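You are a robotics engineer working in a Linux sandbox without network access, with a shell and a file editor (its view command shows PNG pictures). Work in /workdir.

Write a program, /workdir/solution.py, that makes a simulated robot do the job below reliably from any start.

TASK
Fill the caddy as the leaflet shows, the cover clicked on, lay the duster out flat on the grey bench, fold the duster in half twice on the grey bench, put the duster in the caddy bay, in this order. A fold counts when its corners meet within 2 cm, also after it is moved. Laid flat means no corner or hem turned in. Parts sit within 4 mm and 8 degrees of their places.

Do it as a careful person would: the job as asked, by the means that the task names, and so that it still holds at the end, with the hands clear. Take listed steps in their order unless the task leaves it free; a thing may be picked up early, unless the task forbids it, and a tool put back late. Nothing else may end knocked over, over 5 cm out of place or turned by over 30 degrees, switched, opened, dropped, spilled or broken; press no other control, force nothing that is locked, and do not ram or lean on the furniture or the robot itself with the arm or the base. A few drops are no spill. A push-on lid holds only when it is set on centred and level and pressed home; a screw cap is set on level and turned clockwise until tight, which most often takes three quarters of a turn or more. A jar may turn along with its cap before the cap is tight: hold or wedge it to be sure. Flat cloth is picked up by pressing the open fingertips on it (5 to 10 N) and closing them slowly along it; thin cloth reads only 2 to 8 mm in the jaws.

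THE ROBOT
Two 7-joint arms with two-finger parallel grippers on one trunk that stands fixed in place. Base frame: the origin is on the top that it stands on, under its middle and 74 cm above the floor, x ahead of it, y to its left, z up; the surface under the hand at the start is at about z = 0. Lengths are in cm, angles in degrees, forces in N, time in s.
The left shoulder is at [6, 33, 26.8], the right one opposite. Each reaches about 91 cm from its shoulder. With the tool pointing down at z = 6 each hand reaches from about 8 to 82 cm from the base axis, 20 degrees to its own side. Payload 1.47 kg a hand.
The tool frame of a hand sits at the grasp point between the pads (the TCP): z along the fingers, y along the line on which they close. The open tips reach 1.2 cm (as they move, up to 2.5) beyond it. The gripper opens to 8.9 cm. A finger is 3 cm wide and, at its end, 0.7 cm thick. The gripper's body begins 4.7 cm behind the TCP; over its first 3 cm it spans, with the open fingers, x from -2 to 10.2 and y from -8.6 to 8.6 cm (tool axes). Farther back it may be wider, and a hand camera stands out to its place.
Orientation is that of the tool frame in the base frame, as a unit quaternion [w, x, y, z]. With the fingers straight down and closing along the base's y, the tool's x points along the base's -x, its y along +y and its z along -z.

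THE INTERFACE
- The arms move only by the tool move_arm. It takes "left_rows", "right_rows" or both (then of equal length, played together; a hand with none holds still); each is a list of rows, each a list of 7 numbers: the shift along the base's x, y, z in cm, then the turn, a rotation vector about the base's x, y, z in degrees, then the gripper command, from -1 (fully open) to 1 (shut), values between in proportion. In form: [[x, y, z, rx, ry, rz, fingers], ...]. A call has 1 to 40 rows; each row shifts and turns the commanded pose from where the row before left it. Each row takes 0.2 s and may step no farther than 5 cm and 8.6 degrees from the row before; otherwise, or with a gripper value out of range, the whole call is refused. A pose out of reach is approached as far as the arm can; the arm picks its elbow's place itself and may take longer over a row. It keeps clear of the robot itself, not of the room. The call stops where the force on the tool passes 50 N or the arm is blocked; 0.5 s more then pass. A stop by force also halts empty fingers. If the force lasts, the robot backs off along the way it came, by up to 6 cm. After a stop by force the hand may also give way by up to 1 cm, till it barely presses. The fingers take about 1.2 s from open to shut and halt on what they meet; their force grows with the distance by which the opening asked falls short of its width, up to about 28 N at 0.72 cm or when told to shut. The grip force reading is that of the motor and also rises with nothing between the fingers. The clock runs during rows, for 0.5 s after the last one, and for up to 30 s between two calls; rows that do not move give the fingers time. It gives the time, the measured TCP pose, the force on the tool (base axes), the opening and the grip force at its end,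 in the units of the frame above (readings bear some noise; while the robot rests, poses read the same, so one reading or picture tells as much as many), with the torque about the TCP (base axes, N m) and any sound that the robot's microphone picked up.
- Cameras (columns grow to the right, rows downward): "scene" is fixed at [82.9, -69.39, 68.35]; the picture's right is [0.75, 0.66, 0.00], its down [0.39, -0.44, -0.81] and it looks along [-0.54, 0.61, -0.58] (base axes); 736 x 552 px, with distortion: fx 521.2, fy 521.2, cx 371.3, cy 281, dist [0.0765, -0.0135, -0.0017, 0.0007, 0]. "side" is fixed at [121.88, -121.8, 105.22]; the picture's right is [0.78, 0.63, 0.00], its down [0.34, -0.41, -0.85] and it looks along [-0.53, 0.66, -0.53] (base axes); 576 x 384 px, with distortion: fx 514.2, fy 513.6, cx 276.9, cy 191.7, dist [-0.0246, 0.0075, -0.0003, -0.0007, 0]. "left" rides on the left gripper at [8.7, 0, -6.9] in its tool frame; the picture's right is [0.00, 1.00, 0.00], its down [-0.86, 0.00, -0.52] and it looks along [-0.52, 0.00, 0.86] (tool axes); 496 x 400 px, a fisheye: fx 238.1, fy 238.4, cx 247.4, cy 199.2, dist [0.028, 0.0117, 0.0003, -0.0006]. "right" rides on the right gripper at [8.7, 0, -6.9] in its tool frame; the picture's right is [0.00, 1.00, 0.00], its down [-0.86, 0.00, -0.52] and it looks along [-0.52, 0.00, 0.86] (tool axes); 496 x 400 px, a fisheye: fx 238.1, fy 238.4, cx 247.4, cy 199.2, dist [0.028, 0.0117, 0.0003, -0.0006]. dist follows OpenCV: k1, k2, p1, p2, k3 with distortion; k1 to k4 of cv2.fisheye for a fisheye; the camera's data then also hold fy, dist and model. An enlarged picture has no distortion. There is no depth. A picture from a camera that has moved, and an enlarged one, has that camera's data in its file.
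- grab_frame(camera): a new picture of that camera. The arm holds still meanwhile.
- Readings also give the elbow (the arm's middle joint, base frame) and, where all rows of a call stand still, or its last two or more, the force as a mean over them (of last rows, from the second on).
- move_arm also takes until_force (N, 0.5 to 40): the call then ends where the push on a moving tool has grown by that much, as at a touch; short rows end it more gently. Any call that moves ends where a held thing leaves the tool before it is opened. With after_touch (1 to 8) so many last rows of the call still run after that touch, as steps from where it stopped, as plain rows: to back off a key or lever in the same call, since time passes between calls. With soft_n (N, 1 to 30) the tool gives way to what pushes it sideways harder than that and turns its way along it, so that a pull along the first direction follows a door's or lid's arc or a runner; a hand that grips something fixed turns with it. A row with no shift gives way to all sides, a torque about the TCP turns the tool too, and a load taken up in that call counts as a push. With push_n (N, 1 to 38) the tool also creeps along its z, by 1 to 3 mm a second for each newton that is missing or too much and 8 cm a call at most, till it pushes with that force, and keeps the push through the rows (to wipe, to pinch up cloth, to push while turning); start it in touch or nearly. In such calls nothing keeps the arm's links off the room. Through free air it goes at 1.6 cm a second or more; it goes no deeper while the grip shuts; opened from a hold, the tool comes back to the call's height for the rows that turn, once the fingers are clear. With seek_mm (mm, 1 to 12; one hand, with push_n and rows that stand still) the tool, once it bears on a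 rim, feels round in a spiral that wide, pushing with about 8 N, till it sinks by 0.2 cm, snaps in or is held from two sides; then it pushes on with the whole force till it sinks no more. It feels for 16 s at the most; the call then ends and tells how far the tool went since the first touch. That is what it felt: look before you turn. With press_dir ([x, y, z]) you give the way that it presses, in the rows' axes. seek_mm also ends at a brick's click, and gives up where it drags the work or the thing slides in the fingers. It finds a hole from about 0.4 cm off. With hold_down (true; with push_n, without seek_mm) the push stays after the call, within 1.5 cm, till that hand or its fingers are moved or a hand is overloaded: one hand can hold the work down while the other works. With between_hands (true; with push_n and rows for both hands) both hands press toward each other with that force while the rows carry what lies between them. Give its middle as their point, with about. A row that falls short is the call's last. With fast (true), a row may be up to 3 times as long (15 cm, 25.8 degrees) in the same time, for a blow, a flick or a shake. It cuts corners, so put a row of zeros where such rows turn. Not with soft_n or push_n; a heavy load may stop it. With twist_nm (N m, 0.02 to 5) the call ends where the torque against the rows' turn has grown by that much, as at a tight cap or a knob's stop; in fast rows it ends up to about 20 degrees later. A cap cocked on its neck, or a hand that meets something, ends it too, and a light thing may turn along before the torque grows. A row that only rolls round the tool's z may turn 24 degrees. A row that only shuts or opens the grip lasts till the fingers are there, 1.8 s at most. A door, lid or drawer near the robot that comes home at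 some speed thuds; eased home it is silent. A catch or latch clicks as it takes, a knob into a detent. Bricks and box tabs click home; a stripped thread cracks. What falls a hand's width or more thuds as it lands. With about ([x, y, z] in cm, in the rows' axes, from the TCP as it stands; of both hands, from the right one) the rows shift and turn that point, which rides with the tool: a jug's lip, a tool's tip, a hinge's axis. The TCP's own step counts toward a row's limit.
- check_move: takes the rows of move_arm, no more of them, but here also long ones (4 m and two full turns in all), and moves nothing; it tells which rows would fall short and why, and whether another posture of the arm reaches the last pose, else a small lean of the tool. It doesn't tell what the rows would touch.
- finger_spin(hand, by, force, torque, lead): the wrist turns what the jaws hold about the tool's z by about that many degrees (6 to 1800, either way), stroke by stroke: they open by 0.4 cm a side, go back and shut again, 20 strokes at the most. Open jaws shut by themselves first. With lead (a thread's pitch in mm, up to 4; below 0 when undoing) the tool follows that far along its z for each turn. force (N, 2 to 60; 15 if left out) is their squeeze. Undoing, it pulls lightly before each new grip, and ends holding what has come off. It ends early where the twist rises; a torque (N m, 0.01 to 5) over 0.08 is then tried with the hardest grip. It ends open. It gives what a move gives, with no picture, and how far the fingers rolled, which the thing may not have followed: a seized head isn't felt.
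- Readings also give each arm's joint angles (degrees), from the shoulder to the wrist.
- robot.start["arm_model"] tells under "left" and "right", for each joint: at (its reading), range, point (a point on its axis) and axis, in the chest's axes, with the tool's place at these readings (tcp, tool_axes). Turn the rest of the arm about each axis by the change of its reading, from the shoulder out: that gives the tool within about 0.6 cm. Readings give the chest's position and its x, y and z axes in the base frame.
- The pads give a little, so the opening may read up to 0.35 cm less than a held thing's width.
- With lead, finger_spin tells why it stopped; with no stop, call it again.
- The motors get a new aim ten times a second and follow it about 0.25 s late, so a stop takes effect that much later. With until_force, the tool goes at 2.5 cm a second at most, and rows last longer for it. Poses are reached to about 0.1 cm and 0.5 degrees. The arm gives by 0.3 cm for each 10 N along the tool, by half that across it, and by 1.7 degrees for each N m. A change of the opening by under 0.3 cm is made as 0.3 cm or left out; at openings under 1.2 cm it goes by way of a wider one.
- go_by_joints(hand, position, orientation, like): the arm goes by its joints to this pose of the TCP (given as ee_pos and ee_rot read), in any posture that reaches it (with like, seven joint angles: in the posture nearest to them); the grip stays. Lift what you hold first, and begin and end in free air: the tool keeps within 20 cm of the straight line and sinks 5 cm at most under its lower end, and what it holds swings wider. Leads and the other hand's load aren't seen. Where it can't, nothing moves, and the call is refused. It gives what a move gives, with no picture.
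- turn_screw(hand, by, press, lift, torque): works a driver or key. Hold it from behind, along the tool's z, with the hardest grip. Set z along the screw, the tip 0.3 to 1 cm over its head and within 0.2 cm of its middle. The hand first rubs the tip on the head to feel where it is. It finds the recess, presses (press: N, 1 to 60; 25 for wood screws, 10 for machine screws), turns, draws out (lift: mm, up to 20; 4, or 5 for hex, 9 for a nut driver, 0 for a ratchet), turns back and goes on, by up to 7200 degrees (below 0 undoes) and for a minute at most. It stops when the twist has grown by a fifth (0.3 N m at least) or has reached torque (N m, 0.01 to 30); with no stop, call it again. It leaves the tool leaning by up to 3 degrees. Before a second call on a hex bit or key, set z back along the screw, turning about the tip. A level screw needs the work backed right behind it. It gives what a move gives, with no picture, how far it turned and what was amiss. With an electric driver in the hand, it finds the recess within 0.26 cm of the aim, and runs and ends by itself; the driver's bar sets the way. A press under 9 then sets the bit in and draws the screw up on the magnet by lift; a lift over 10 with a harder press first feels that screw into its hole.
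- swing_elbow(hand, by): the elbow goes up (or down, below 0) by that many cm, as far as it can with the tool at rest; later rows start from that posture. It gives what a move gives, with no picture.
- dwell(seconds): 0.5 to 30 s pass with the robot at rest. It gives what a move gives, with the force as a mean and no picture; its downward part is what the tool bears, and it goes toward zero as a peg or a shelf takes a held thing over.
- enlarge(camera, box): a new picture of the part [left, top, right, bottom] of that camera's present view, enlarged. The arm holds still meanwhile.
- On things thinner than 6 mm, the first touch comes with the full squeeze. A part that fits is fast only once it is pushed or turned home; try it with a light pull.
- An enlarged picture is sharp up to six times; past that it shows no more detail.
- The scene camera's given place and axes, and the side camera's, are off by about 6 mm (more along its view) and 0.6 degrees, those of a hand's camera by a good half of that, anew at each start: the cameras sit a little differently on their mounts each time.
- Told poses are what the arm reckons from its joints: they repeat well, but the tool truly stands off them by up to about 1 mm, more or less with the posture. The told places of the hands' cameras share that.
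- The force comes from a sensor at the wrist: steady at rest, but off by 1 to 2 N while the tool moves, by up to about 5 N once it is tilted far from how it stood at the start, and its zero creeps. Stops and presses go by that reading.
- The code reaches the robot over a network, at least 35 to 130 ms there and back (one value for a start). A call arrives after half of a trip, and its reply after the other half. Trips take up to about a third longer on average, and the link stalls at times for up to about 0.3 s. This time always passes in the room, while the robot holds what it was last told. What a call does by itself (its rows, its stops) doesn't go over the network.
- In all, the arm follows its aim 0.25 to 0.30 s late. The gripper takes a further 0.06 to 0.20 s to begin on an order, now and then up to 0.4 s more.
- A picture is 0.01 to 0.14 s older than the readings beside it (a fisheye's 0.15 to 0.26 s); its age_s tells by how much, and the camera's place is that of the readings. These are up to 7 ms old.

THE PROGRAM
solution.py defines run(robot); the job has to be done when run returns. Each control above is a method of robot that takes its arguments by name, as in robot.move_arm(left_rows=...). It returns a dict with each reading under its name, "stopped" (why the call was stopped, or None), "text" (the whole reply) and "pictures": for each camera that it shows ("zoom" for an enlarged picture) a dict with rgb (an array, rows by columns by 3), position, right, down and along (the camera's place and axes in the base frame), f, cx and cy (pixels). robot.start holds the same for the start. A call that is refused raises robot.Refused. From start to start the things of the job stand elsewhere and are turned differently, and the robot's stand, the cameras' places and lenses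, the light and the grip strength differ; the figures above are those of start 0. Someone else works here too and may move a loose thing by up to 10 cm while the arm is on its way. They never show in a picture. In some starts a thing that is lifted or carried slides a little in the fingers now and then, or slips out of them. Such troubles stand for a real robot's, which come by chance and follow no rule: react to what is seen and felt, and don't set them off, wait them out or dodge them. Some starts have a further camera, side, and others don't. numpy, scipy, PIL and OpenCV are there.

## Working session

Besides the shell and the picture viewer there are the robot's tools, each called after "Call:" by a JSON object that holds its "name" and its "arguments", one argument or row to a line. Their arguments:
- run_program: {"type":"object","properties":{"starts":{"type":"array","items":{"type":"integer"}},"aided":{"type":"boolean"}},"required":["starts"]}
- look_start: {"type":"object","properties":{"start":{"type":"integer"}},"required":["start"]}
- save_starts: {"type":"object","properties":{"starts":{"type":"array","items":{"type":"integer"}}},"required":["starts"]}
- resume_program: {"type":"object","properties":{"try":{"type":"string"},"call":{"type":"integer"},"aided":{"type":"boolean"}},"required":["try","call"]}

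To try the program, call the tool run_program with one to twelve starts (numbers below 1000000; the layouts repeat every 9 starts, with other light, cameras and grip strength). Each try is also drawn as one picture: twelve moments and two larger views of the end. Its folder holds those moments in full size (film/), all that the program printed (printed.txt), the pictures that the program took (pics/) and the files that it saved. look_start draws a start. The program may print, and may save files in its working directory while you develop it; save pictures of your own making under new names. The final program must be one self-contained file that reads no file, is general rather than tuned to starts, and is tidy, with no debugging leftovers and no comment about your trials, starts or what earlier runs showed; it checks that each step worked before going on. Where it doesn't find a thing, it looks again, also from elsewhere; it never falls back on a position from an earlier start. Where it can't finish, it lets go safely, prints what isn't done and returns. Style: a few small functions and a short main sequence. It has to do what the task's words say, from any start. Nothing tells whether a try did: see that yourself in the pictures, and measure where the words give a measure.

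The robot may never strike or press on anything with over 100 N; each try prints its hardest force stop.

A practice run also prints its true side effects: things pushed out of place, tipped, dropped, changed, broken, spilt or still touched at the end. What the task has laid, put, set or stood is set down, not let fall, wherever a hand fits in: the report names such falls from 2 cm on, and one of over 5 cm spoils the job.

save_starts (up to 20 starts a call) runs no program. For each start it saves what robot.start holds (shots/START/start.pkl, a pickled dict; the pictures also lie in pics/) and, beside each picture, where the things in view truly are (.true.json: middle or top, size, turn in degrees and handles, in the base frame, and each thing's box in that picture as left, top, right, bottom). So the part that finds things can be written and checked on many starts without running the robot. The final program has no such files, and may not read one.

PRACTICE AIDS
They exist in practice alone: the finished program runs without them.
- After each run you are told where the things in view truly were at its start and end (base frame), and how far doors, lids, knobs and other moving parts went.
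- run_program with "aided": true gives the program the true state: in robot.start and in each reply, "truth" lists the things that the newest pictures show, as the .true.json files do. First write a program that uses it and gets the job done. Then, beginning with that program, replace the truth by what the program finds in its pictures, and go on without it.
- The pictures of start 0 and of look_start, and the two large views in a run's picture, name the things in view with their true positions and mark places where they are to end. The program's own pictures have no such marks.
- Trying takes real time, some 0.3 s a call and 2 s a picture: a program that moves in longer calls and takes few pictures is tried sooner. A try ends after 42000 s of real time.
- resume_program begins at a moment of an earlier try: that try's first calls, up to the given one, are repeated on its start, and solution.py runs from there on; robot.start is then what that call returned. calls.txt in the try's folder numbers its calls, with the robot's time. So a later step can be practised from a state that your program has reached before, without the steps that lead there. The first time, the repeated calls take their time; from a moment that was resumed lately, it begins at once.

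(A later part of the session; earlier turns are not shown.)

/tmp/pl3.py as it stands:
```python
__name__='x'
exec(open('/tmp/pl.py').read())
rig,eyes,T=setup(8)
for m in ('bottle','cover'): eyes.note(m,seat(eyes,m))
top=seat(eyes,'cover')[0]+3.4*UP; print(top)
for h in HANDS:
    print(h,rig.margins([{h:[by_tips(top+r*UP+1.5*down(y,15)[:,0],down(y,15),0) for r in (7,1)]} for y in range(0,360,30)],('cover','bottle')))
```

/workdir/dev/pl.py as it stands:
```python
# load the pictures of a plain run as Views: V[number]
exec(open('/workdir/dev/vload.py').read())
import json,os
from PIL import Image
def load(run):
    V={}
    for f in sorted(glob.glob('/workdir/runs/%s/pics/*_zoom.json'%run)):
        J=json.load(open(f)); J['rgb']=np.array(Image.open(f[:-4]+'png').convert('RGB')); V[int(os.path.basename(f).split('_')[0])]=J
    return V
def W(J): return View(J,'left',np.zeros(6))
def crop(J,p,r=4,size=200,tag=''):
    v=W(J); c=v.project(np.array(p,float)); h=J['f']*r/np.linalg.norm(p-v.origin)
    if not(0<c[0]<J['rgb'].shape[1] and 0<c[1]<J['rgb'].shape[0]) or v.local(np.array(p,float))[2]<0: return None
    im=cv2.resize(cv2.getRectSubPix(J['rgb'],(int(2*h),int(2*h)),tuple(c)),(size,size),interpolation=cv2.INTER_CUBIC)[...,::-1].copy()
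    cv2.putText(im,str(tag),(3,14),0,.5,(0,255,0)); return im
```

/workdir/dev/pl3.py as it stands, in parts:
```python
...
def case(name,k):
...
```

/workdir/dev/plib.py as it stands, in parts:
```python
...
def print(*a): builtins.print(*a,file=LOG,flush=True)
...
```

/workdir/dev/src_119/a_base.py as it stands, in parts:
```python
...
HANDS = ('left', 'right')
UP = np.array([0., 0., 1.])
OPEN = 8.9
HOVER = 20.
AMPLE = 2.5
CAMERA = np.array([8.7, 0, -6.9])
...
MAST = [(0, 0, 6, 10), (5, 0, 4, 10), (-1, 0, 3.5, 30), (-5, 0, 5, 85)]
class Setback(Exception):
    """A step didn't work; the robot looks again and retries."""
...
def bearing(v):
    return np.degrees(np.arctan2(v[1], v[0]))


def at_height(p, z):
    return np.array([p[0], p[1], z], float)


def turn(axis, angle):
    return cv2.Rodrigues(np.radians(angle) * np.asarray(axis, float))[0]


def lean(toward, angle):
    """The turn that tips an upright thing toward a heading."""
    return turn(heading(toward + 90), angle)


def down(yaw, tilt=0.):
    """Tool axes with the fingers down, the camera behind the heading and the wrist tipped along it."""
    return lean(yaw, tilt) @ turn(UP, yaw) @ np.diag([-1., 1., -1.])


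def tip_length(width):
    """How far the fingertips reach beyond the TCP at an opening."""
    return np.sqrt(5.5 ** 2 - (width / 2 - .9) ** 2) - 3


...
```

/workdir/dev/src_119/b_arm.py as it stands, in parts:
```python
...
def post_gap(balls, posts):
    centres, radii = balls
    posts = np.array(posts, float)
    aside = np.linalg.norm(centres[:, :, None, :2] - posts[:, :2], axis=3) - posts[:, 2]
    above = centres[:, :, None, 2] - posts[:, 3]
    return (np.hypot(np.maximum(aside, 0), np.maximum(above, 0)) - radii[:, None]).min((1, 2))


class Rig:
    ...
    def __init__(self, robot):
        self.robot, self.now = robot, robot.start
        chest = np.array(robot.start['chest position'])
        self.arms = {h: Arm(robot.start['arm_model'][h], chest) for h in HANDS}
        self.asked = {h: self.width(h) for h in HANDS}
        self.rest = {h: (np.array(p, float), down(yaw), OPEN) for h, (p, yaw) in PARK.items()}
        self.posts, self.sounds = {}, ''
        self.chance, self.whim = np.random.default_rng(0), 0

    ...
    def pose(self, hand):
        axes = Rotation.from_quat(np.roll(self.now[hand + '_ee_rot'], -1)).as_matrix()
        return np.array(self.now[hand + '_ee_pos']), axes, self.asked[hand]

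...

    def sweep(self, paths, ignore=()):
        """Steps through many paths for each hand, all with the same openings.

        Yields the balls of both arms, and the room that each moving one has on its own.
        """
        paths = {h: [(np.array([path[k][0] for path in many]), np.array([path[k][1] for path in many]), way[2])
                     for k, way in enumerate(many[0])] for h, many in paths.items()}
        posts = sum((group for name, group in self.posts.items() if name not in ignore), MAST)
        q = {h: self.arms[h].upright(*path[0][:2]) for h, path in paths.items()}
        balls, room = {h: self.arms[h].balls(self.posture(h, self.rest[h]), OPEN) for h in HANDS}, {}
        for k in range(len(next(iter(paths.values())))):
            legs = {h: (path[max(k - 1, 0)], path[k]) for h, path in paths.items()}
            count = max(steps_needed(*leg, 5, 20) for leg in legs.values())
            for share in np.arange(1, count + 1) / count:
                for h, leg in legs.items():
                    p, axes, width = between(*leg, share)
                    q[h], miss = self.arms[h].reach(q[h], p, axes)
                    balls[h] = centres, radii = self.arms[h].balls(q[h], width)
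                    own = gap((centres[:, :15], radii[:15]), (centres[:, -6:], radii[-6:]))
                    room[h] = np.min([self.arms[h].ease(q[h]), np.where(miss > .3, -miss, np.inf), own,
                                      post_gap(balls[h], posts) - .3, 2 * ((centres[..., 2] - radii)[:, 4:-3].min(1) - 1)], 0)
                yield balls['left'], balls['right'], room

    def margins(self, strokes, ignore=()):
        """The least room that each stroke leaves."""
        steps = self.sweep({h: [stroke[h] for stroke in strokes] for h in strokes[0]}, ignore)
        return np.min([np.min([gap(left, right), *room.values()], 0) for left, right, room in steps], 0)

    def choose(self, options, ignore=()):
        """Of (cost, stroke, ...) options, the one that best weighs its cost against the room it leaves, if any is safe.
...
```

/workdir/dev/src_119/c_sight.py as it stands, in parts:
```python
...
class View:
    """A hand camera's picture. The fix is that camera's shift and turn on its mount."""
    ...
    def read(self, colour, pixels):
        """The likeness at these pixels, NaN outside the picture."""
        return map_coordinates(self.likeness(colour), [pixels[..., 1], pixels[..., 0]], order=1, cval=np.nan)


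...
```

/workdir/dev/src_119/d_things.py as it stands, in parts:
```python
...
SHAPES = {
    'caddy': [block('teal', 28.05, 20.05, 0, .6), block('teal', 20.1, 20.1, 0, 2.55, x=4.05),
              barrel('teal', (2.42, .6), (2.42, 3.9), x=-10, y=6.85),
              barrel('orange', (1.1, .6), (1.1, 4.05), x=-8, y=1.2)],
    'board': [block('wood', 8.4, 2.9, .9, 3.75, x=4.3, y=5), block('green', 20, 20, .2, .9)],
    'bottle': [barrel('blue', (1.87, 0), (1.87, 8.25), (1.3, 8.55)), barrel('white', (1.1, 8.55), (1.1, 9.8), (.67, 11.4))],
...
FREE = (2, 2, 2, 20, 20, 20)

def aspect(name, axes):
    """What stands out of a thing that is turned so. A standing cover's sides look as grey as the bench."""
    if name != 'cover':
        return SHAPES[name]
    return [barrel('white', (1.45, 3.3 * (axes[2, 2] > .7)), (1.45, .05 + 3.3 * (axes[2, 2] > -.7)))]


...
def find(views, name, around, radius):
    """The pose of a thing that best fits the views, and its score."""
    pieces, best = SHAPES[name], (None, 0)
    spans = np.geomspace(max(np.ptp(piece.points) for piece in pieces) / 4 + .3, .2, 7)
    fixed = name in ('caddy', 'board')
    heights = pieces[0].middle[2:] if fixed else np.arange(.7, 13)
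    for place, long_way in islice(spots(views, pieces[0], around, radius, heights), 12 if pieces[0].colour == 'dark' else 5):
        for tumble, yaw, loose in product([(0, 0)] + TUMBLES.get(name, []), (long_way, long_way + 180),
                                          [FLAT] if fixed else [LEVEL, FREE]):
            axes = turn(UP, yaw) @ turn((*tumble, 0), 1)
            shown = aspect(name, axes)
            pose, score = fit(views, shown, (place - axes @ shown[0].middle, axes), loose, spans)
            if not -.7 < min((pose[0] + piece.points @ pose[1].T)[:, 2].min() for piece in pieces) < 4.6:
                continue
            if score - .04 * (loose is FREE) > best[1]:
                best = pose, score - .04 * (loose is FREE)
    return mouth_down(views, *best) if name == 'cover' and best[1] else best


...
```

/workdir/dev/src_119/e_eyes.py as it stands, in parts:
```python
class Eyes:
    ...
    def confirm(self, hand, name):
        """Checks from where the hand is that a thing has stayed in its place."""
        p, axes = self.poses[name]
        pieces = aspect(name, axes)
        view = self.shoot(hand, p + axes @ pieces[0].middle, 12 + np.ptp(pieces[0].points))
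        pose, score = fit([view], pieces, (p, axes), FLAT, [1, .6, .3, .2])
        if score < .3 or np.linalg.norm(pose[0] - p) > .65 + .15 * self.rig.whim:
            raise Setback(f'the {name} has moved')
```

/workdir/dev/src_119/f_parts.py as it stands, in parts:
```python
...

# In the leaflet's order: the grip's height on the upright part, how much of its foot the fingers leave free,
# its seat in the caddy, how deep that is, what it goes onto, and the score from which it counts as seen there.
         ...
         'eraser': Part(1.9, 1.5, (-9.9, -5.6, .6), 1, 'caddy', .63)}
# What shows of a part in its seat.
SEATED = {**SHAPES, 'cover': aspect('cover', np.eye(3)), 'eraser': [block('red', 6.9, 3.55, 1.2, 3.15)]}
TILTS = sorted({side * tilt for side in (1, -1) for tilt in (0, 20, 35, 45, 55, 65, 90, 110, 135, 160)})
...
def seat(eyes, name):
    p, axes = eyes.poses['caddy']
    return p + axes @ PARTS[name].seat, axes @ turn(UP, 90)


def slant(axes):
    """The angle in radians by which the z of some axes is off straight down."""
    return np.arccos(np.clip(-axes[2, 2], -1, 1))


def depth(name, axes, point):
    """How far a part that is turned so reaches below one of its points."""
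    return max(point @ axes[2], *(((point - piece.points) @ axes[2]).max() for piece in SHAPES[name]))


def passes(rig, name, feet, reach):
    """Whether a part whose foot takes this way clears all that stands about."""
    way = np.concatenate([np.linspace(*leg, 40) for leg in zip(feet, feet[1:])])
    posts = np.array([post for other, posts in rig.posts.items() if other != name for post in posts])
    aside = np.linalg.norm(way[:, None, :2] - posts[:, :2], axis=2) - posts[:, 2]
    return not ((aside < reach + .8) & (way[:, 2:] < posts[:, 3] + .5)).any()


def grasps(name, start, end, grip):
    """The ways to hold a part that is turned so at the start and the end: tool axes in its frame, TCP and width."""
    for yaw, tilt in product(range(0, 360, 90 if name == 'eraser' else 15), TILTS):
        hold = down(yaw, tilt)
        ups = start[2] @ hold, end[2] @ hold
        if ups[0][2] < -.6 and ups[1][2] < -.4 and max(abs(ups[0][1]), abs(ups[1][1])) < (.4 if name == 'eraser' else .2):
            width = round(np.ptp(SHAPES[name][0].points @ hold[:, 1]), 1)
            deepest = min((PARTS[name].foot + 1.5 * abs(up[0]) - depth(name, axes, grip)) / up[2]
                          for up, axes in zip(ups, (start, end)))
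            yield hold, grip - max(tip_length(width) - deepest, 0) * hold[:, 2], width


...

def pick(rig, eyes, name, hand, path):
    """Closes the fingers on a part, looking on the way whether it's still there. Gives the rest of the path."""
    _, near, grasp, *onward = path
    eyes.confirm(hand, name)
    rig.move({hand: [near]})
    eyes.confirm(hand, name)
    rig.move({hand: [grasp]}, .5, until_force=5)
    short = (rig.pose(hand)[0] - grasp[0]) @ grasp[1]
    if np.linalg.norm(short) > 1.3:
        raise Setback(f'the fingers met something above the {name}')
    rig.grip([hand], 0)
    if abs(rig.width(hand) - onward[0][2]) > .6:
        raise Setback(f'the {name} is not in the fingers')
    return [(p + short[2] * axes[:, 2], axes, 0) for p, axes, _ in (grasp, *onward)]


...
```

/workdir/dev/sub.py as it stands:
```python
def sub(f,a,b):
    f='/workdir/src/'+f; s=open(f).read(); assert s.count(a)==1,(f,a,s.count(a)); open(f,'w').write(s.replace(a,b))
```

```bash
cd /workdir && cat > /tmp/e.py <<'EOF'
exec(open('dev/sub.py').read())
s=open('src/f_parts.py').read()
a=s.index("# In the leaflet's order"); b=s.index("# What shows of a part")
s=s[:a]+'''# In the leaflet's order: the grip's height on the upright part and those on the tumbled one, how much of its foot the
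# fingers leave free, its seat in the caddy, how deep that is, what it goes onto, and the score from which it is seen there.
Part = namedtuple('Part', 'grip grips foot seat deep onto seen')
PARTS = {'bottle': Part(7.1, (5.6, 7.2, 3.5, 1.4), .4, (-10, 6.9, .6), 3.3, 'caddy', .5),
         'cover': Part(3.1, (1.7,), .3, (-10, 6.9, 9.15), 1.3, 'bottle', .6),
         'black marker': Part(9, (9.9, 7.7, 5.6, 3.5, 1.4), .1, (-12.35, 1.2, .6), 3.3, 'caddy', .5),
         'orange marker': Part(9, (9.9, 7.7, 5.6, 3.5, 1.4), .1, (-8, 1.2, .6), 3.3, 'caddy', .55),
         'eraser': Part(1.9, (1.9,), 1.5, (-9.9, -5.6, .6), 1, 'caddy', .63)}
'''+s[b:]
a=s.index("def grasps("); b=s.index("def pick(")
s=s[:a]+'''def grasps(name, start, end, heights):
    """The ways to hold a part that is turned so at the start and the end: cost, tool axes in its frame, TCP and width."""
    for (rank, height), yaw, tilt in product(enumerate(heights), range(0, 360, 90 if name == 'eraser' else 15), TILTS):
        hold, grip = down(yaw, tilt), height * UP
        ups = start[2] @ hold, end[2] @ hold
        if ups[0][2] < -.6 and ups[1][2] < -.4 and max(abs(ups[0][1]), abs(ups[1][1])) < (.4 if name == 'eraser' else .2):
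            width = round(np.ptp(SHAPES[name][0].points @ hold[:, 1]), 1)
            deepest = min((PARTS[name].foot + 1.5 * abs(up[0]) - depth(name, axes, grip)) / up[2]
                          for up, axes in zip(ups, (start, end)))
            tcp = grip - max(tip_length(width) - deepest, 0) * hold[:, 2]
            if depth(name, hold.T, tcp) < PALM and (height > PARTS[name].deep + .3 or end[2, 2] < .9):
                yield rank / 2 + width, hold, tcp, width


def transfers(rig, name, pose, goal, spins):
    """The strokes that could take a part from a pose to a goal, which may be spun about its own axis."""
    body, upright = SHAPES[name][0], min(pose[1][2, 2], goal[1][2, 2]) > .9
    heights = [PARTS[name].grip] if upright else PARTS[name].grips
    for (cost, hold, tcp, width), level in product(grasps(name, pose[1], goal[1], heights), (9, 15)):
        first, start = pose[1] @ hold, pose[0] + pose[1] @ tcp
        back, opening = first[:, 2] / first[2, 2], min(width + 1.7 - rig.leeway / 2, OPEN)
        hanging = max(depth(name, axes, tcp) for _, axes in (pose, goal))
        lifted = start + 4 * UP
        high = lifted + max(level + hanging - lifted[2], 0) * back
        feet = np.array([lifted, high, at_height(goal[0] + goal[1] @ tcp, high[2])])
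        feet -= pose[1] @ tcp if upright else hanging * UP
        if not passes(rig, name, feet[1 - upright:], np.ptp(body.points[:, :2]) / 2 if upright else hanging + 2):
            continue
        pick = [(start + rise * back, first, opening) for rise in (max(HOVER - start[2], 9), 5.5, 0)]
        for hand, spin in product(HANDS, spins):
            axes = goal[1] @ turn(UP, spin)
            end, last = goal[0] + axes @ tcp, axes @ hold
            swing = Rotation.from_matrix(last @ first.T).magnitude()
            path = pick + [(lifted, first, width), (high, first, width), (at_height(end, high[2]), last, width),
                           (end, last, width), (end - 6 * last[:, 2], last, opening)]
            if swing < 3:
                yield cost + 1.6 * slant(first) + .8 * slant(last) + swing / 3 + level / 20, {hand: path}, hand


def rests(rig, eyes, name):
    """The poses in which a part could be put down in the bay or on the board, the roomiest places first."""
    body = SHAPES[name][0]
    tumbles = [(0, 90)] if 'marker' in name else [(0, 0), (0, 90)] + [(0, -90), (90, 0), (-90, 0)] * (name == 'eraser')
    places = [eyes.poses[thing][0] + eyes.poses[thing][1] @ place
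              for thing, place in [*product(['board'], product((-6, 0, 6), (-6, -1, 6), [.9])), ('caddy', (6, 0, .6))]]
    posts = [post for other, posts in rig.posts.items() if other not in (name, 'caddy') for post in posts]
    room = post_gap((np.array(places)[:, None], np.zeros(1)), posts)
    for tumble, k, yaw in product(tumbles, np.argsort(-room)[:5], range(0, 360, 45)):
        axes = turn(UP, yaw) @ turn((*tumble, 0), 1)
        if room[k] > 4:
            yield places[k] + depth(name, axes, body.middle) * UP - axes @ body.middle, axes


def plan_transfer(rig, eyes, name, ignore):
    """The strokes that take a part to its seat or else to a rest from where it can get there, and where they take it."""
    (p, axes), goal = eyes.poses[name], seat(eyes, name)
    spins = range(0, 360, 180 if name == 'eraser' else 30)
    if name != 'eraser' and axes[2, 2] < .9:
        axes = turn(UP, bearing(axes[:, 2])) @ lean(0, 180 - np.degrees(slant(axes)))
    for rig.leeway in (0, 1.2):
        options = list(transfers(rig, name, (p, axes), goal, spins))
        if rig.choose(options, ignore):
            return options, None
        for rest in rests(rig, eyes, name):
            options = list(transfers(rig, name, (p, axes), rest, [0]))
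            if rig.choose(options, ignore) and rig.choose(transfers(rig, name, rest, goal, spins), ignore):
                return options, rest
    raise Setback(f'no safe way to take the {name}')


'''+s[b:]
open('src/f_parts.py','w').write(s)
sub('a_base.py',"OPEN = 8.9\n","OPEN = 8.9\nPALM = 4.7\n")
sub('b_arm.py',"""        posts = sum((group for name, group in self.posts.items() if name not in ignore), MAST)
""","""        posts = MAST + [(x, y, radius - self.leeway * (top < 5), top) for x, y, radius, top in self.posts_but(ignore)]
""")
sub('b_arm.py',"""    def sweep(""","""    def posts_but(self, names):
        return [post for name, posts in self.posts.items() if name not in names for post in posts]

    def sweep(""")
sub('b_arm.py',"self.posts, self.sounds = {}, ''","self.posts, self.leeway, self.sounds = {}, 0, ''")
sub('f_parts.py',"np.array([post for other, posts in rig.posts.items() if other != name for post in posts])","np.array(rig.posts_but([name]))")
sub('f_parts.py',"""    posts = [post for other, posts in rig.posts.items() if other not in (name, 'caddy') for post in posts]
    room = post_gap((np.array(places)[:, None], np.zeros(1)), posts)""","""    room = post_gap((np.array(places)[:, None], np.zeros(1)), rig.posts_but([name, 'caddy']))""")
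EOF
python3 /tmp/e.py; export OMP_NUM_THREADS=1 OPENBLAS_NUM_THREADS=1; time python3 dev/pl3.py "bottle,cover,black marker" 72
```

```text
bottle Counter({'ok1': 42, 'relay1': 24, 'NONE': 6}) max time 25
   2 L2 [ 11.56 -20.88   2.77] dir 67 up 0
   8 L8 [ 26.57 -36.93   1.87] dir 158 up 0
   14 L5 [ 15.08 -35.35   1.87] dir -86 up 0
   22 L4 [ 27.17 -31.85   2.77] dir 172 up 0
   29 L2 [  8.06 -14.02   2.77] dir 142 up 0
   38 L2 [  2.5  -18.61   2.77] dir -59 up 0
cover Counter({'ok1': 48, 'relay1': 14, 'NONE': 10}) max time 84
   3 L3 [  8.36 -23.66   2.58] dir 82 up -1
   4 L4 [34.   16.79  1.68] dir -161 up -1
   6 L6 [ 49.69 -32.44   1.68] dir -23 up -1
   28 L1 [ 43.07 -21.37   2.35] dir 106 up 0
   29 L2 [ 13.04 -23.74   2.35] dir 142 up 0
   30 L3 [ 10.14 -22.83   2.57] dir 0 up 1
   33 L6 [30.91 17.15  1.68] dir -178 up -1
   38 L2 [ 10.56 -25.     2.35] dir -59 up 0
   42 L6 [37.78  1.64  1.68] dir -176 up -1
   63 L0 [ 47.89 -27.24   1.67] dir 45 up -1
black marker Counter({'ok1': 57, 'relay1': 13, 'NONE': 2}) max time 19
   9 L0 [ 25.02 -32.39   0.68] dir 2 up 0
   14 L5 [ 10.4  -23.92   0.68] dir -86 up 0
real	5m27.029s
user	10m34.178s
sys	0m4.778s
```

```bash
cd /workdir && cat > /tmp/d.py <<'EOF'
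__name__='x'
exec(open('/workdir/dev/pl3.py').read())
for name,ks in (('bottle',[8,22,2,29]),('cover',[28,30])):
  for k in ks:
    rig,eyes=case(name,k); ig=(name,'caddy',PARTS[name].onto); p,axes=eyes.poses[name]; rig.leeway=1.2
    if axes[2,2]<.9: axes = turn(UP, bearing(axes[:, 2])) @ lean(0, 180 - np.degrees(slant(axes)))
    rs=list(rests(rig,eyes,name))
    O=[o for r in rs for o in transfers(rig,name,(p,axes),r,[0])]+list(transfers(rig,name,(p,axes),seat(eyes,name),range(0,360,30)))
    print(name,k,len(rs),len(O),{n:q[0][:2] for n,q in eyes.poses.items()})
    for h in HANDS:
        P=[o[1][h] for o in O if o[2]==h]
        print('  ',h,[round(rig.margins([{h:q[:n]} for q in P],ig).max(),1) for n in range(1,9)])
EOF
export OMP_NUM_THREADS=1 OPENBLAS_NUM_THREADS=1; python3 /tmp/d.py; for d in runs/{092,099,100,114}_*; do if grep -q "has moved\|not in the fingers" $d/log.txt && ! grep -q slipped $d/log.txt; then n=$(grep -m1 -o "the [a-z ]* \(has moved\|is not in the f\)" $d/log.txt | head -1 | sed 's/the //;s/ has moved//;s/ is not.*//'); echo "$d $n: $(grep "find $n" $d/log.txt | sed 's/.*\[\(.*\)\] yaw \(.*\)/(\1 \2)/' | tr '\n' ' ')"; fi; done | cut -c1-260
```

```text
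bottle 8 32 2732 {'bottle': array([ 31.75, -39.06]), 'cover': array([ 39.8, -23.4]), 'black marker': array([31.3, -9.4]), 'orange marker': array([ 30.7, -14.8]), 'eraser': array([ 40.9, -13.5]), 'caddy': array([37.6, 45. ]), 'board': array([ 35.5, -16.9])}
   left [np.float64(-1.9), np.float64(-3.2), np.float64(-3.4), np.float64(-3.4), np.float64(-3.4), np.float64(-3.4), np.float64(-3.4), np.float64(-3.4)]
   right [np.float64(7.4), np.float64(7.4), np.float64(5.3), np.float64(5.3), np.float64(5.3), np.float64(4.9), np.float64(3.6), np.float64(3.6)]
bottle 22 32 2432 {'bottle': array([ 32.71, -32.65]), 'cover': array([ 40.4, -37.1]), 'black marker': array([ 31.3, -23.5]), 'orange marker': array([ 30.9, -28.9]), 'eraser': array([ 41.1, -27.1]), 'caddy': array([37.6, 35. ]), 'board': array([ 35.8, -30.8])}
   left [np.float64(0.7), np.float64(0.2), np.float64(-0.9), np.float64(-0.9), np.float64(-0.9), np.float64(-0.9), np.float64(-0.9), np.float64(-0.9)]
   right [np.float64(7.6), np.float64(4.0), np.float64(-0.6), np.float64(-0.6), np.float64(-0.6), np.float64(-0.6), np.float64(-0.6), np.float64(-0.6)]
bottle 2 32 2944 {'bottle': array([  9.41, -26.05]), 'cover': array([ 14. , -23.9]), 'black marker': array([14.2, -7.5]), 'orange marker': array([ 10.8, -11.9]), 'eraser': array([ 20.2, -16.1]), 'caddy': array([58.4, 26.5]), 'board': array([ 13.8, -16.1])}
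   left [np.float64(5.3), np.float64(1.2), np.float64(-0.1), np.float64(-0.7), np.float64(-0.7), np.float64(-0.7), np.float64(-0.7), np.float64(-0.7)]
   right [np.float64(2.8), np.float64(0.4), np.float64(-0.1), np.float64(-0.7), np.float64(-0.7), np.float64(-0.7), np.float64(-0.7), np.float64(-0.7)]
bottle 29 32 2012 {'bottle': array([ 12.46, -17.48]), 'cover': array([ 14. , -23.9]), 'black marker': array([14.2, -7.5]), 'orange marker': array([ 10.8, -11.9]), 'eraser': array([ 20.2, -16.1]), 'caddy': array([58.4, 26.5]), 'board': array([ 13.8, -16.1])}
   left [np.float64(2.2), np.float64(0.9), np.float64(-0.0), np.float64(-0.0), np.float64(-0.0), np.float64(-0.0), np.float64(-0.0), np.float64(-0.0)]
   right [np.float64(2.8), np.float64(1.6), np.float64(-0.1), np.float64(-0.2), np.float64(-0.2), np.float64(-0.2), np.float64(-0.2), np.float64(-0.2)]
cover 28 64 2100 {'bottle': array([30.7, 25. ]), 'cover': array([ 43.53, -22.98]), 'black marker': array([ 28.9, -18.2]), 'orange marker': array([ 29.7, -23.7]), 'eraser': array([ 39.3, -19.8]), 'caddy': array([37.6, 35. ]), 'board': array([ 34.8, -24.5])}
   left [np.float64(5.5), np.float64(2.7), np.float64(-0.8), np.float64(-0.8), np.float64(-0.8), np.float64(-0.8), np.float64(-0.8), np.float64(-0.8)]
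   right [np.float64(9.2), np.float64(6.6), np.float64(-0.1), np.float64(-0.1), np.float64(-0.1), np.float64(-0.1), np.float64(-0.1), np.float64(-0.1)]
cover 30 64 25048 {'bottle': array([46.45, 24.31]), 'cover': array([ 10.14, -22.83]), 'black marker': array([20.2, -7.6]), 'orange marker': array([15. , -9.4]), 'eraser': array([ 20.7, -18.1]), 'caddy': array([58.4, 26.5]), 'board': array([ 15.2, -14.7])}
   left [np.float64(7.3), np.float64(2.7), np.float64(-0.1), np.float64(-0.3), np.float64(-0.3), np.float64(-0.3), np.float64(-0.3), np.float64(-0.3)]
   right [np.float64(8.1), np.float64(2.7), np.float64(0.1), np.float64(-0.4), np.float64(-0.4), np.float64(-0.4), np.float64(-0.4), np.float64(-0.4)]
runs/099_start226 cover: ( 40.65 -29.66   0.94 -144 up 1.00 0.98) ( 34.31 -29.96   0.92 -3 up 1.00 0.98) 
runs/099_start229 cover: ( 40.4  -37.12   0.79 80 up 1.00 0.97) ( 30.5  -37.13   0.73 2 up 1.00 0.92) 
runs/099_start231 eraser: ( 42.56 -25.39   1.09 -97 up 1.00 0.74) ( 37.59 -29.74   0.98 86 up 1.00 0.78) ( 37.62 -29.8    0.82 -94 up 1.00 0.71) 
runs/100_start247 cover: ( 40.43 -37.29   0.72 51 up 1.00 0.98) ( 36.04 -33.24   0.72 -5 up 1.00 0.99) 
runs/100_start248 eraser: ( 43.   -25.44   0.69 84 up 1.00 0.74) ( 38.22 -32.1    0.7  84 up 1.00 0.80) 
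runs/100_start249 eraser: ( 42.47 -25.29   0.81 -98 up 1.00 0.78) ( 35.39 -29.21   0.83 84 up 1.00 0.82) 
runs/100_start251 eraser: ( 40.99 -13.51   0.7  -97 up 1.00 0.76) ( 37.84 -22.68   0.66 -97 up 1.00 0.75) 
runs/114_start267 eraser: ( 42.53 -25.36   0.67 -97 up 1.00 0.76) ( 42.96 -32.59   0.7  84 up 1.00 0.75) 
runs/114_start274 eraser: ( 41.03 -27.11   0.99 -94 up 1.00 0.71) ( 35.09 -27.84   1.04 89 up 1.00 0.73) 
runs/114_start275 eraser: ( 42.99 -25.5    0.65 84 up 1.00 0.75) ( 37.74 -25.63   0.72 -96 up 1.00 0.77) 
runs/114_start276 eraser: ( 42.49 -25.35   0.93 83 up 1.00 0.78) ( 36.99 -32.83   0.93 82 up 1.00 0.83) 
```

```bash
cd /workdir && cat > /tmp/t.py <<'EOF'
exec(open('/workdir/dev/pl.py').read())
import re
def aim(v):
    J=v.picture; ray=v.axes.T@np.array([(J['rgb'].shape[1]/2-J['cx'])/J['f'],(J['rgb'].shape[0]/2-J['cy'])/J['f'],1]); return v.origin+ray*(3-v.origin[2])/ray[2]
for d in sorted(glob.glob('runs/114_*')):
    D=pickle.load(open(d+'/views.pkl','rb')); print(d[-3:],end=' ')
    for l in open(d+'/log.txt'):
        m=re.match(r'\[\d+ #(\d+)\] find (\w+ marker) \[(.*?)\].* ([\d.]+)$',l.strip())
        if not m or float(m[4])<.53: continue
        V=[View(v['pic'],v['hand'],v['fix']) for v in [v for v in D if v['n']<=int(m[1])][-2:]]
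        pose,sc=find(V,m[2],np.mean([aim(v) for v in V],0),17)
        print(m[2][0],m[4],'>%.2f d%.1f'%(sc,np.linalg.norm(pose[0]-np.array(m[3].split(),float))),end=' | ')
    print()
EOF
export OMP_NUM_THREADS=1 OPENBLAS_NUM_THREADS=1; python3 /tmp/t.py
cat > /tmp/e.py <<'EOF'
exec(open('dev/sub.py').read())
D='''def depth(name, axes, point):
    """How far a part that is turned so reaches below one of its points."""
    return max(point @ axes[2], *(((point - piece.points) @ axes[2]).max() for piece in SHAPES[name]))


'''
sub('f_parts.py',D,'')
sub('d_things.py','def aspect(',D.replace('a part','a thing')+'def aspect(')
sub('d_things.py',"""            if not -.7 < min((pose[0] + piece.points @ pose[1].T)[:, 2].min() for piece in pieces) < 4.6:
                continue
            if score - .04 * (loose is FREE) > best[1]:
                best = pose, score - .04 * (loose is FREE)
""","""            score -= .04 * (loose is FREE)
            if score > best[1] and -.7 < pose[0][2] - depth(name, pose[1], np.zeros(3)) < 4.6:
                best = pose, score
""")
EOF
python3 /tmp/e.py; echo; python3 /tmp/t.py
```

```text
265 b 0.71 >0.71 d0.0 | o 0.76 >0.75 d0.0 | b 0.82 >0.79 d0.0 | o 0.78 >0.37 d5.8 | b 0.75 >0.75 d0.0 | o 0.67 >0.67 d0.0 | o 0.73 >0.69 d0.0 | 
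266 b 0.67 >0.45 d5.5 | 
265 b 0.71 >0.71 d0.0 | o 0.76 >0.75 d0.0 | b 0.82 >0.79 d0.0 | o 0.78 >0.78 d0.0 | b 0.75 >0.75 d0.0 | o 0.67 >0.67 d0.0 | o 0.73 >0.72 d0.0 | 
266 b 0.67 >0.68 d0.0 | o 0.74 >0.75 d0.0 | 
267 b 0.66 >0.66 d0.0 | o 0.75 >0.75 d0.3 | 
268 b 0.78 >0.77 d0.0 | o 0.75 >0.76 d0.0 | 
269 b 0.69 >0.70 d0.0 | o 0.75 >0.76 d0.0 | 
270 b 0.75 >0.76 d0.0 | o 0.77 >0.76 d0.0 | 
271 b 0.72 >0.72 d0.0 | o 0.76 >0.77 d0.0 | b 0.75 >0.75 d0.0 | o 0.77 >0.76 d0.0 | 
272 b 0.79 >0.81 d0.1 | o 0.86 >0.87 d0.0 | 
273 b 0.72 >0.72 d0.0 | o 0.80 >0.80 d0.0 | 
274 b 0.65 >0.65 d0.1 | o 0.71 >0.72 d0.1 | 
275 b 0.69 >0.68 d0.0 | o 0.75 >0.75 d0.0 | 
276 b 0.72 >0.71 d0.0 | o 0.77 >0.77 d0.0 | Traceback (most recent call last):
  File "/tmp/t.py", line 12, in <module>
    print(m[2][0],m[4],'>%.2f d%.1f'%(sc,np.linalg.norm(pose[0]-np.array(m[3].split(),float))),end=' | ')
                                                        ~~~~^^^
TypeError: 'NoneType' object is not subscriptable
```

```bash
cd /workdir; for s in 4 9 10; do echo "== $s"; sed -n '/DROPPED/,$p' runs/118_start$s/log.txt | grep -v "find \(black\|orange\|eraser\)\|fit 2" | awk '!/find cover/ || $NF>0.6' | cut -c1-150 | head -32; done; python3 - <<'EOF'
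import pickle,numpy as np
for s in (4,9,10):
    last=None; print('truth',s)
    for v in pickle.load(open('/workdir/runs/118_start%d/views.pkl'%s,'rb')):
        for t in v['truth'] or []:
            if t['name']=='pump cover' and (last is None or np.linalg.norm(np.subtract(t['centre'],last))>.5): last=t['centre']; print(' #',v['n'],last,t.get('tilt'))
EOF
```

```text
== 4
[852 #389] DROPPED cover 0.1 [49.62 23.05 18.67]
[852 #389] PRINT Setback (cover): practice drop
[937 #426] find cover [32.05 27.55  2.28] yaw 102 up 0.93 0.79
[937 #426] PRINT Setback (cover): no safe way to take the cover
[974 #445] find cover [30.02 26.58  2.19] yaw -65 up 1.00 0.63
[1210 #545] REFUSED go_by_joints {'hand': 'right', 'position': [22.4, 32.4, 30.9], 'orientation': [-0.0, 0.9, -0.5, -0.1], 'like': [73.4, 39.5, 0.0, 4
[1219 #550] find cover [36.08 24.52  0.75] yaw -25 up -0.00 0.80
[1219 #550] chose 6.75 ['left'] room [2.15]
[1219 #550] chose 7.01 ['left'] room [2.51]
[1219 #550] chose 5.93 ['left'] room [2.15]
[1229 #554] fit 1 [] [-0.31  0.06 -0.  ] 0.65
[1231 #556] fit 1 [] [-0.06 -0.53 -0.  ] 0.63
[1231 #557]   move_arm {'until_force': 5} l [36.2  24.32  5.86] F[-0.5 -0.6  2.5] w4.62 stopped in row 7 (left hand): the force on the tool changed 
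[1233 #557] PRINT Setback (cover): the fingers met something above the cover
[1280 #580] find cover [34.68 29.71  1.13] yaw -10 up -0.00 0.68
[1317 #595] find cover [30.9  24.14  5.21] yaw 170 up 0.89 0.79
[1317 #595] chose 4.70 ['right'] room [3.56]
[1317 #595] chose 4.59 ['right'] room [2.52]
[1333 #601] fit 1 [] [ 0.42 -0.34  0.  ] 0.56
[1334 #603] fit 1 [] [ 0.24 -0.47  0.  ] 0.41
[1334 #604]   move_arm {'until_force': 5} r [30.77 25.05  8.21] F[-0.2  0.7  2. ] w4.55 
[1340 #605] PRINT Setback (cover): the cover is not in the fingers
[1340 #606]   move_arm {'until_force': 4} r [30.8  25.1   8.21] F[-0.3  0.5  2.1] w3.66 stopped in row 3 (right hand): the force on the tool changed
[1393 #633] find cover [35.69 29.66  1.19] yaw -172 up 0.00 0.69
[1476 #671] find cover [31.05 29.21  2.62] yaw -98 up 1.00 0.69
[1513 #686] find cover [29.01 23.31 -0.22] yaw -161 up 1.00 0.75
[1513 #686] chose 8.71 ['left'] room [0.33]
[1513 #686] chose 7.71 ['left'] room [2.56]
[1513 #686] chose 7.52 ['left'] room [0.33]
[1521 #689] fit 1 [] [-0.4   0.61 -0.  ] 0.27
[1521 #689] PRINT Setback (cover): the cover has moved
[1521 #689] PRINT FAILED cover
== 9
[179 #92] DROPPED cover 0.35 [ 38.8  -13.22  18.13]
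[179 #92] PRINT Setback (cover): practice drop
[461 #215] find cover [37.09 27.77  0.93] yaw -75 up -0.00 0.72
[461 #215] chose 5.96 ['right'] room [1.58]
[461 #215] chose 6.14 ['right'] room [1.58]
[461 #216] REFUSED go_by_joints {'hand': 'right', 'position': [26.8, 25.1, 20.0], 'orientation': [-0.0, 1.0, 0.1, 0.2], 'like': [76.7, 21.5, 0.0, 98.5
[461 #216] PRINT Setback (cover): no safe way for the arms
[552 #256] REFUSED go_by_joints {'hand': 'right', 'position': [20.3, 20.0, 30.9], 'orientation': [0.1, 0.0, 1.0, -0.0], 'like': [79.0, 12.0, 0.0, 89.6
[571 #265] find cover [28.48 29.39  0.27] yaw 106 up 0.96 0.61
[619 #286] find cover [31.61 26.82  4.34] yaw -117 up 1.00 0.66
[698 #318] find cover [34.6  23.05  0.21] yaw 88 up 1.00 0.70
[698 #319]   go_by_joints {} l [22.6  55.34 33.41] F[-0.3  0.   0.6] w8.89 stopped (left hand): the arm was blocked; the commanded pose the left wrist
[812 #364] PRINT Setback (cover): the cover is not to be found
[907 #407] find cover [29.4  29.17  1.23] yaw -63 up 0.96 0.62
[1146 #514] find cover [29.73 21.14  2.14] yaw -19 up 0.17 0.62
[1160 #520] REFUSED go_by_joints {'hand': 'right', 'position': [22.4, 32.4, 30.9], 'orientation': [-0.0, 0.9, -0.5, -0.1], 'like': [73.4, 39.6, 0.0, 4
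[1167 #524] PRINT Setback (cover): the cover is not to be found
[1315 #587] find cover [28.56 27.53  0.09] yaw 143 up 1.00 0.66
[1339 #596] REFUSED go_by_joints {'hand': 'right', 'position': [22.4, 32.4, 30.9], 'orientation': [-0.0, 0.9, -0.5, -0.1], 'like': [73.4, 39.6, 0.0, 4
[1348 #601] find cover [35.   23.1   0.12] yaw -87 up 1.00 0.69
[1377 #613] find cover [31.61 26.54  4.28] yaw -137 up 0.99 0.85
[1377 #613] chose 6.65 ['left'] room [1.09]
[1377 #613] chose 6.10 ['left'] room [2.27]
[1377 #613] chose 6.96 ['left'] room [1.09]
[1391 #619] fit 1 [] [ 0.84  1.46 -0.  ] 0.45
[1391 #619] PRINT Setback (cover): the cover has moved
[1754 #768] find cover [ 29.86 -27.58   4.58] yaw 23 up -0.00 0.62
[1754 #768] PRINT Setback (cover): the cover is not to be found
[1809 #790] find cover [48.56 37.23  2.86] yaw 57 up -0.00 0.63
[1837 #803] find cover [31.1  25.27  4.47] yaw 23 up 0.94 0.95
[1837 #803] PRINT Setback (cover): no safe way to take the cover
[2003 #875] find cover [28.86 25.77  0.94] yaw 76 up 1.00 0.65
== 10
[164 #90] DROPPED cover 0.2 [ 38.56 -18.74  18.15]
[164 #90] PRINT Setback (cover): practice drop
[230 #119] REFUSED go_by_joints {'hand': 'left', 'position': [25.8, -24.5, 30.9], 'orientation': [0.1, 0.0, 1.0, -0.0], 'like': [74.7, 24.8, 0.0, 72.0
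[261 #133] find cover [28.26 27.71  0.02] yaw -70 up 0.94 0.66
[381 #188] find cover [ 29.55 -22.58   0.53] yaw 46 up 1.00 0.62
[432 #209] find cover [ 28.7  -23.62   5.15] yaw -119 up -0.00 0.68
[460 #221] find cover [37.37 26.15  1.6 ] yaw -52 up -0.00 0.64
[512 #245] PRINT Setback (cover): the cover is not to be found
[638 #305] find cover [29.38 25.57  1.64] yaw 100 up 1.00 0.68
[665 #316] find cover [36.2  25.8   1.19] yaw -168 up -0.00 0.62
[849 #399] find cover [ 28.46 -24.36   5.97] yaw -116 up -0.00 0.71
[849 #399] PRINT Setback (cover): no safe way to take the cover
[902 #425] REFUSED go_by_joints {'hand': 'left', 'position': [25.8, -24.5, 30.9], 'orientation': [0.1, 0.0, 1.0, -0.0], 'like': [74.7, 24.8, 0.0, 72.0
[995 #466] find cover [28.24 27.79  0.1 ] yaw 101 up 0.93 0.68
[1006 #471] find cover [ 28.66 -23.94   5.35] yaw -131 up -0.00 0.68
[1015 #475] find cover [ 29.22 -20.74   4.31] yaw 7 up -0.00 0.72
[1015 #475] PRINT Setback (cover): no safe way to take the cover
[1097 #510] find cover [28.68 27.25 -0.46] yaw -74 up 1.00 0.72
[1097 #510] chose 8.46 ['left'] room [0.33]
[1097 #510] chose 6.02 ['left'] room [-0.42]
[1097 #510] chose 8.15 ['left'] room [0.33]
[1112 #516] fit 1 [] [ 0.58 -1.06 -0.  ] 0.44
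[1114 #518] fit 1 [] [ 0.4   0.16 -0.  ] 0.33
[1114 #519]   move_arm {'until_force': 5} l [28.   30.06  4.18] F[0.1 0.5 0.7] w4.61 stopped in row 15 (left hand): the force on the tool changed
[1118 #519] PRINT Setback (cover): the fingers met something above the cover
[1151 #535] find cover [44.51 24.46  4.38] yaw 83 up 1.00 0.61
[1194 #553] find cover [30.43 27.14  1.23] yaw 75 up 0.29 0.65
[1253 #579] find cover [34.76 25.1   1.61] yaw -63 up -0.00 0.77
[1253 #579] chose 6.65 ['left'] room [1.64]
[1253 #579] chose 6.90 ['left'] room [1.64]
[1261 #582] fit 1 [] [-0.36 -0.19  0.  ] 0.64
[1263 #584] fit 1 [] [-0.69  0.35  0.  ] 0.52
truth 4
 # 1 [40.4, -37.1, 2.6] 0
 # 95 [51.0, 16.9, 1.5] 90
 # 392 [199.0, 66.7, -72.5] 90
truth 9
 # 1 [43.2, -33.9, 2.6] 0
 # 96 [71.6, 2.6, -72.5] 90
truth 10
 # 1 [40.6, -29.8, 2.6] 0
 # 94 [94.0, 66.6, -72.6] 90
```

```bash
cd /workdir && grep -h "was blocked" runs/{056,057,058,059,06?,09?,1??}_*/log.txt | cut -c1-420; grep -l "was blocked" runs/{056,057,058,059,06?,09?,1??}_*/log.txt;  python3 - <<'EOF'
import pickle,numpy as np
for v in pickle.load(open('/workdir/runs/118_start9/views.pkl','rb')):
    if 310<v['n']<330: print(v['n'],v['hand'],np.round(v['pic']['position'],0),np.round(v['pic']['along'],2))
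EOF
grep -E "^(31[7-9]|32[01]) " runs/118_start9/calls.txt
```

```text
[698 #319]   go_by_joints {} l [22.6  55.34 33.41] F[-0.3  0.   0.6] w8.89 stopped (left hand): the arm was blocked; the commanded pose the left wrist leant on something, up to 185 N
runs/118_start9/log.txt
311 right [18. 19. 36.] [-0.   -0.66 -0.75]
316 left [18. 58. 36.] [ 0.   -0.66 -0.75]
318 left [14. 46. 40.] [-0.01  0.02 -1.  ]
323 right [39. -0. 36.] [ 0.65  0.   -0.76]
325 right [63.  3. 41.] [-0.31 -0.18 -0.93]
329 left [58. 22. 36.] [-0.    0.66 -0.75]
317 702.7 s go_by_joints
318 704.5 s go_by_joints
319 706.5 s go_by_joints
320 709.3 s go_by_joints
321 709.4 s enlarge
```

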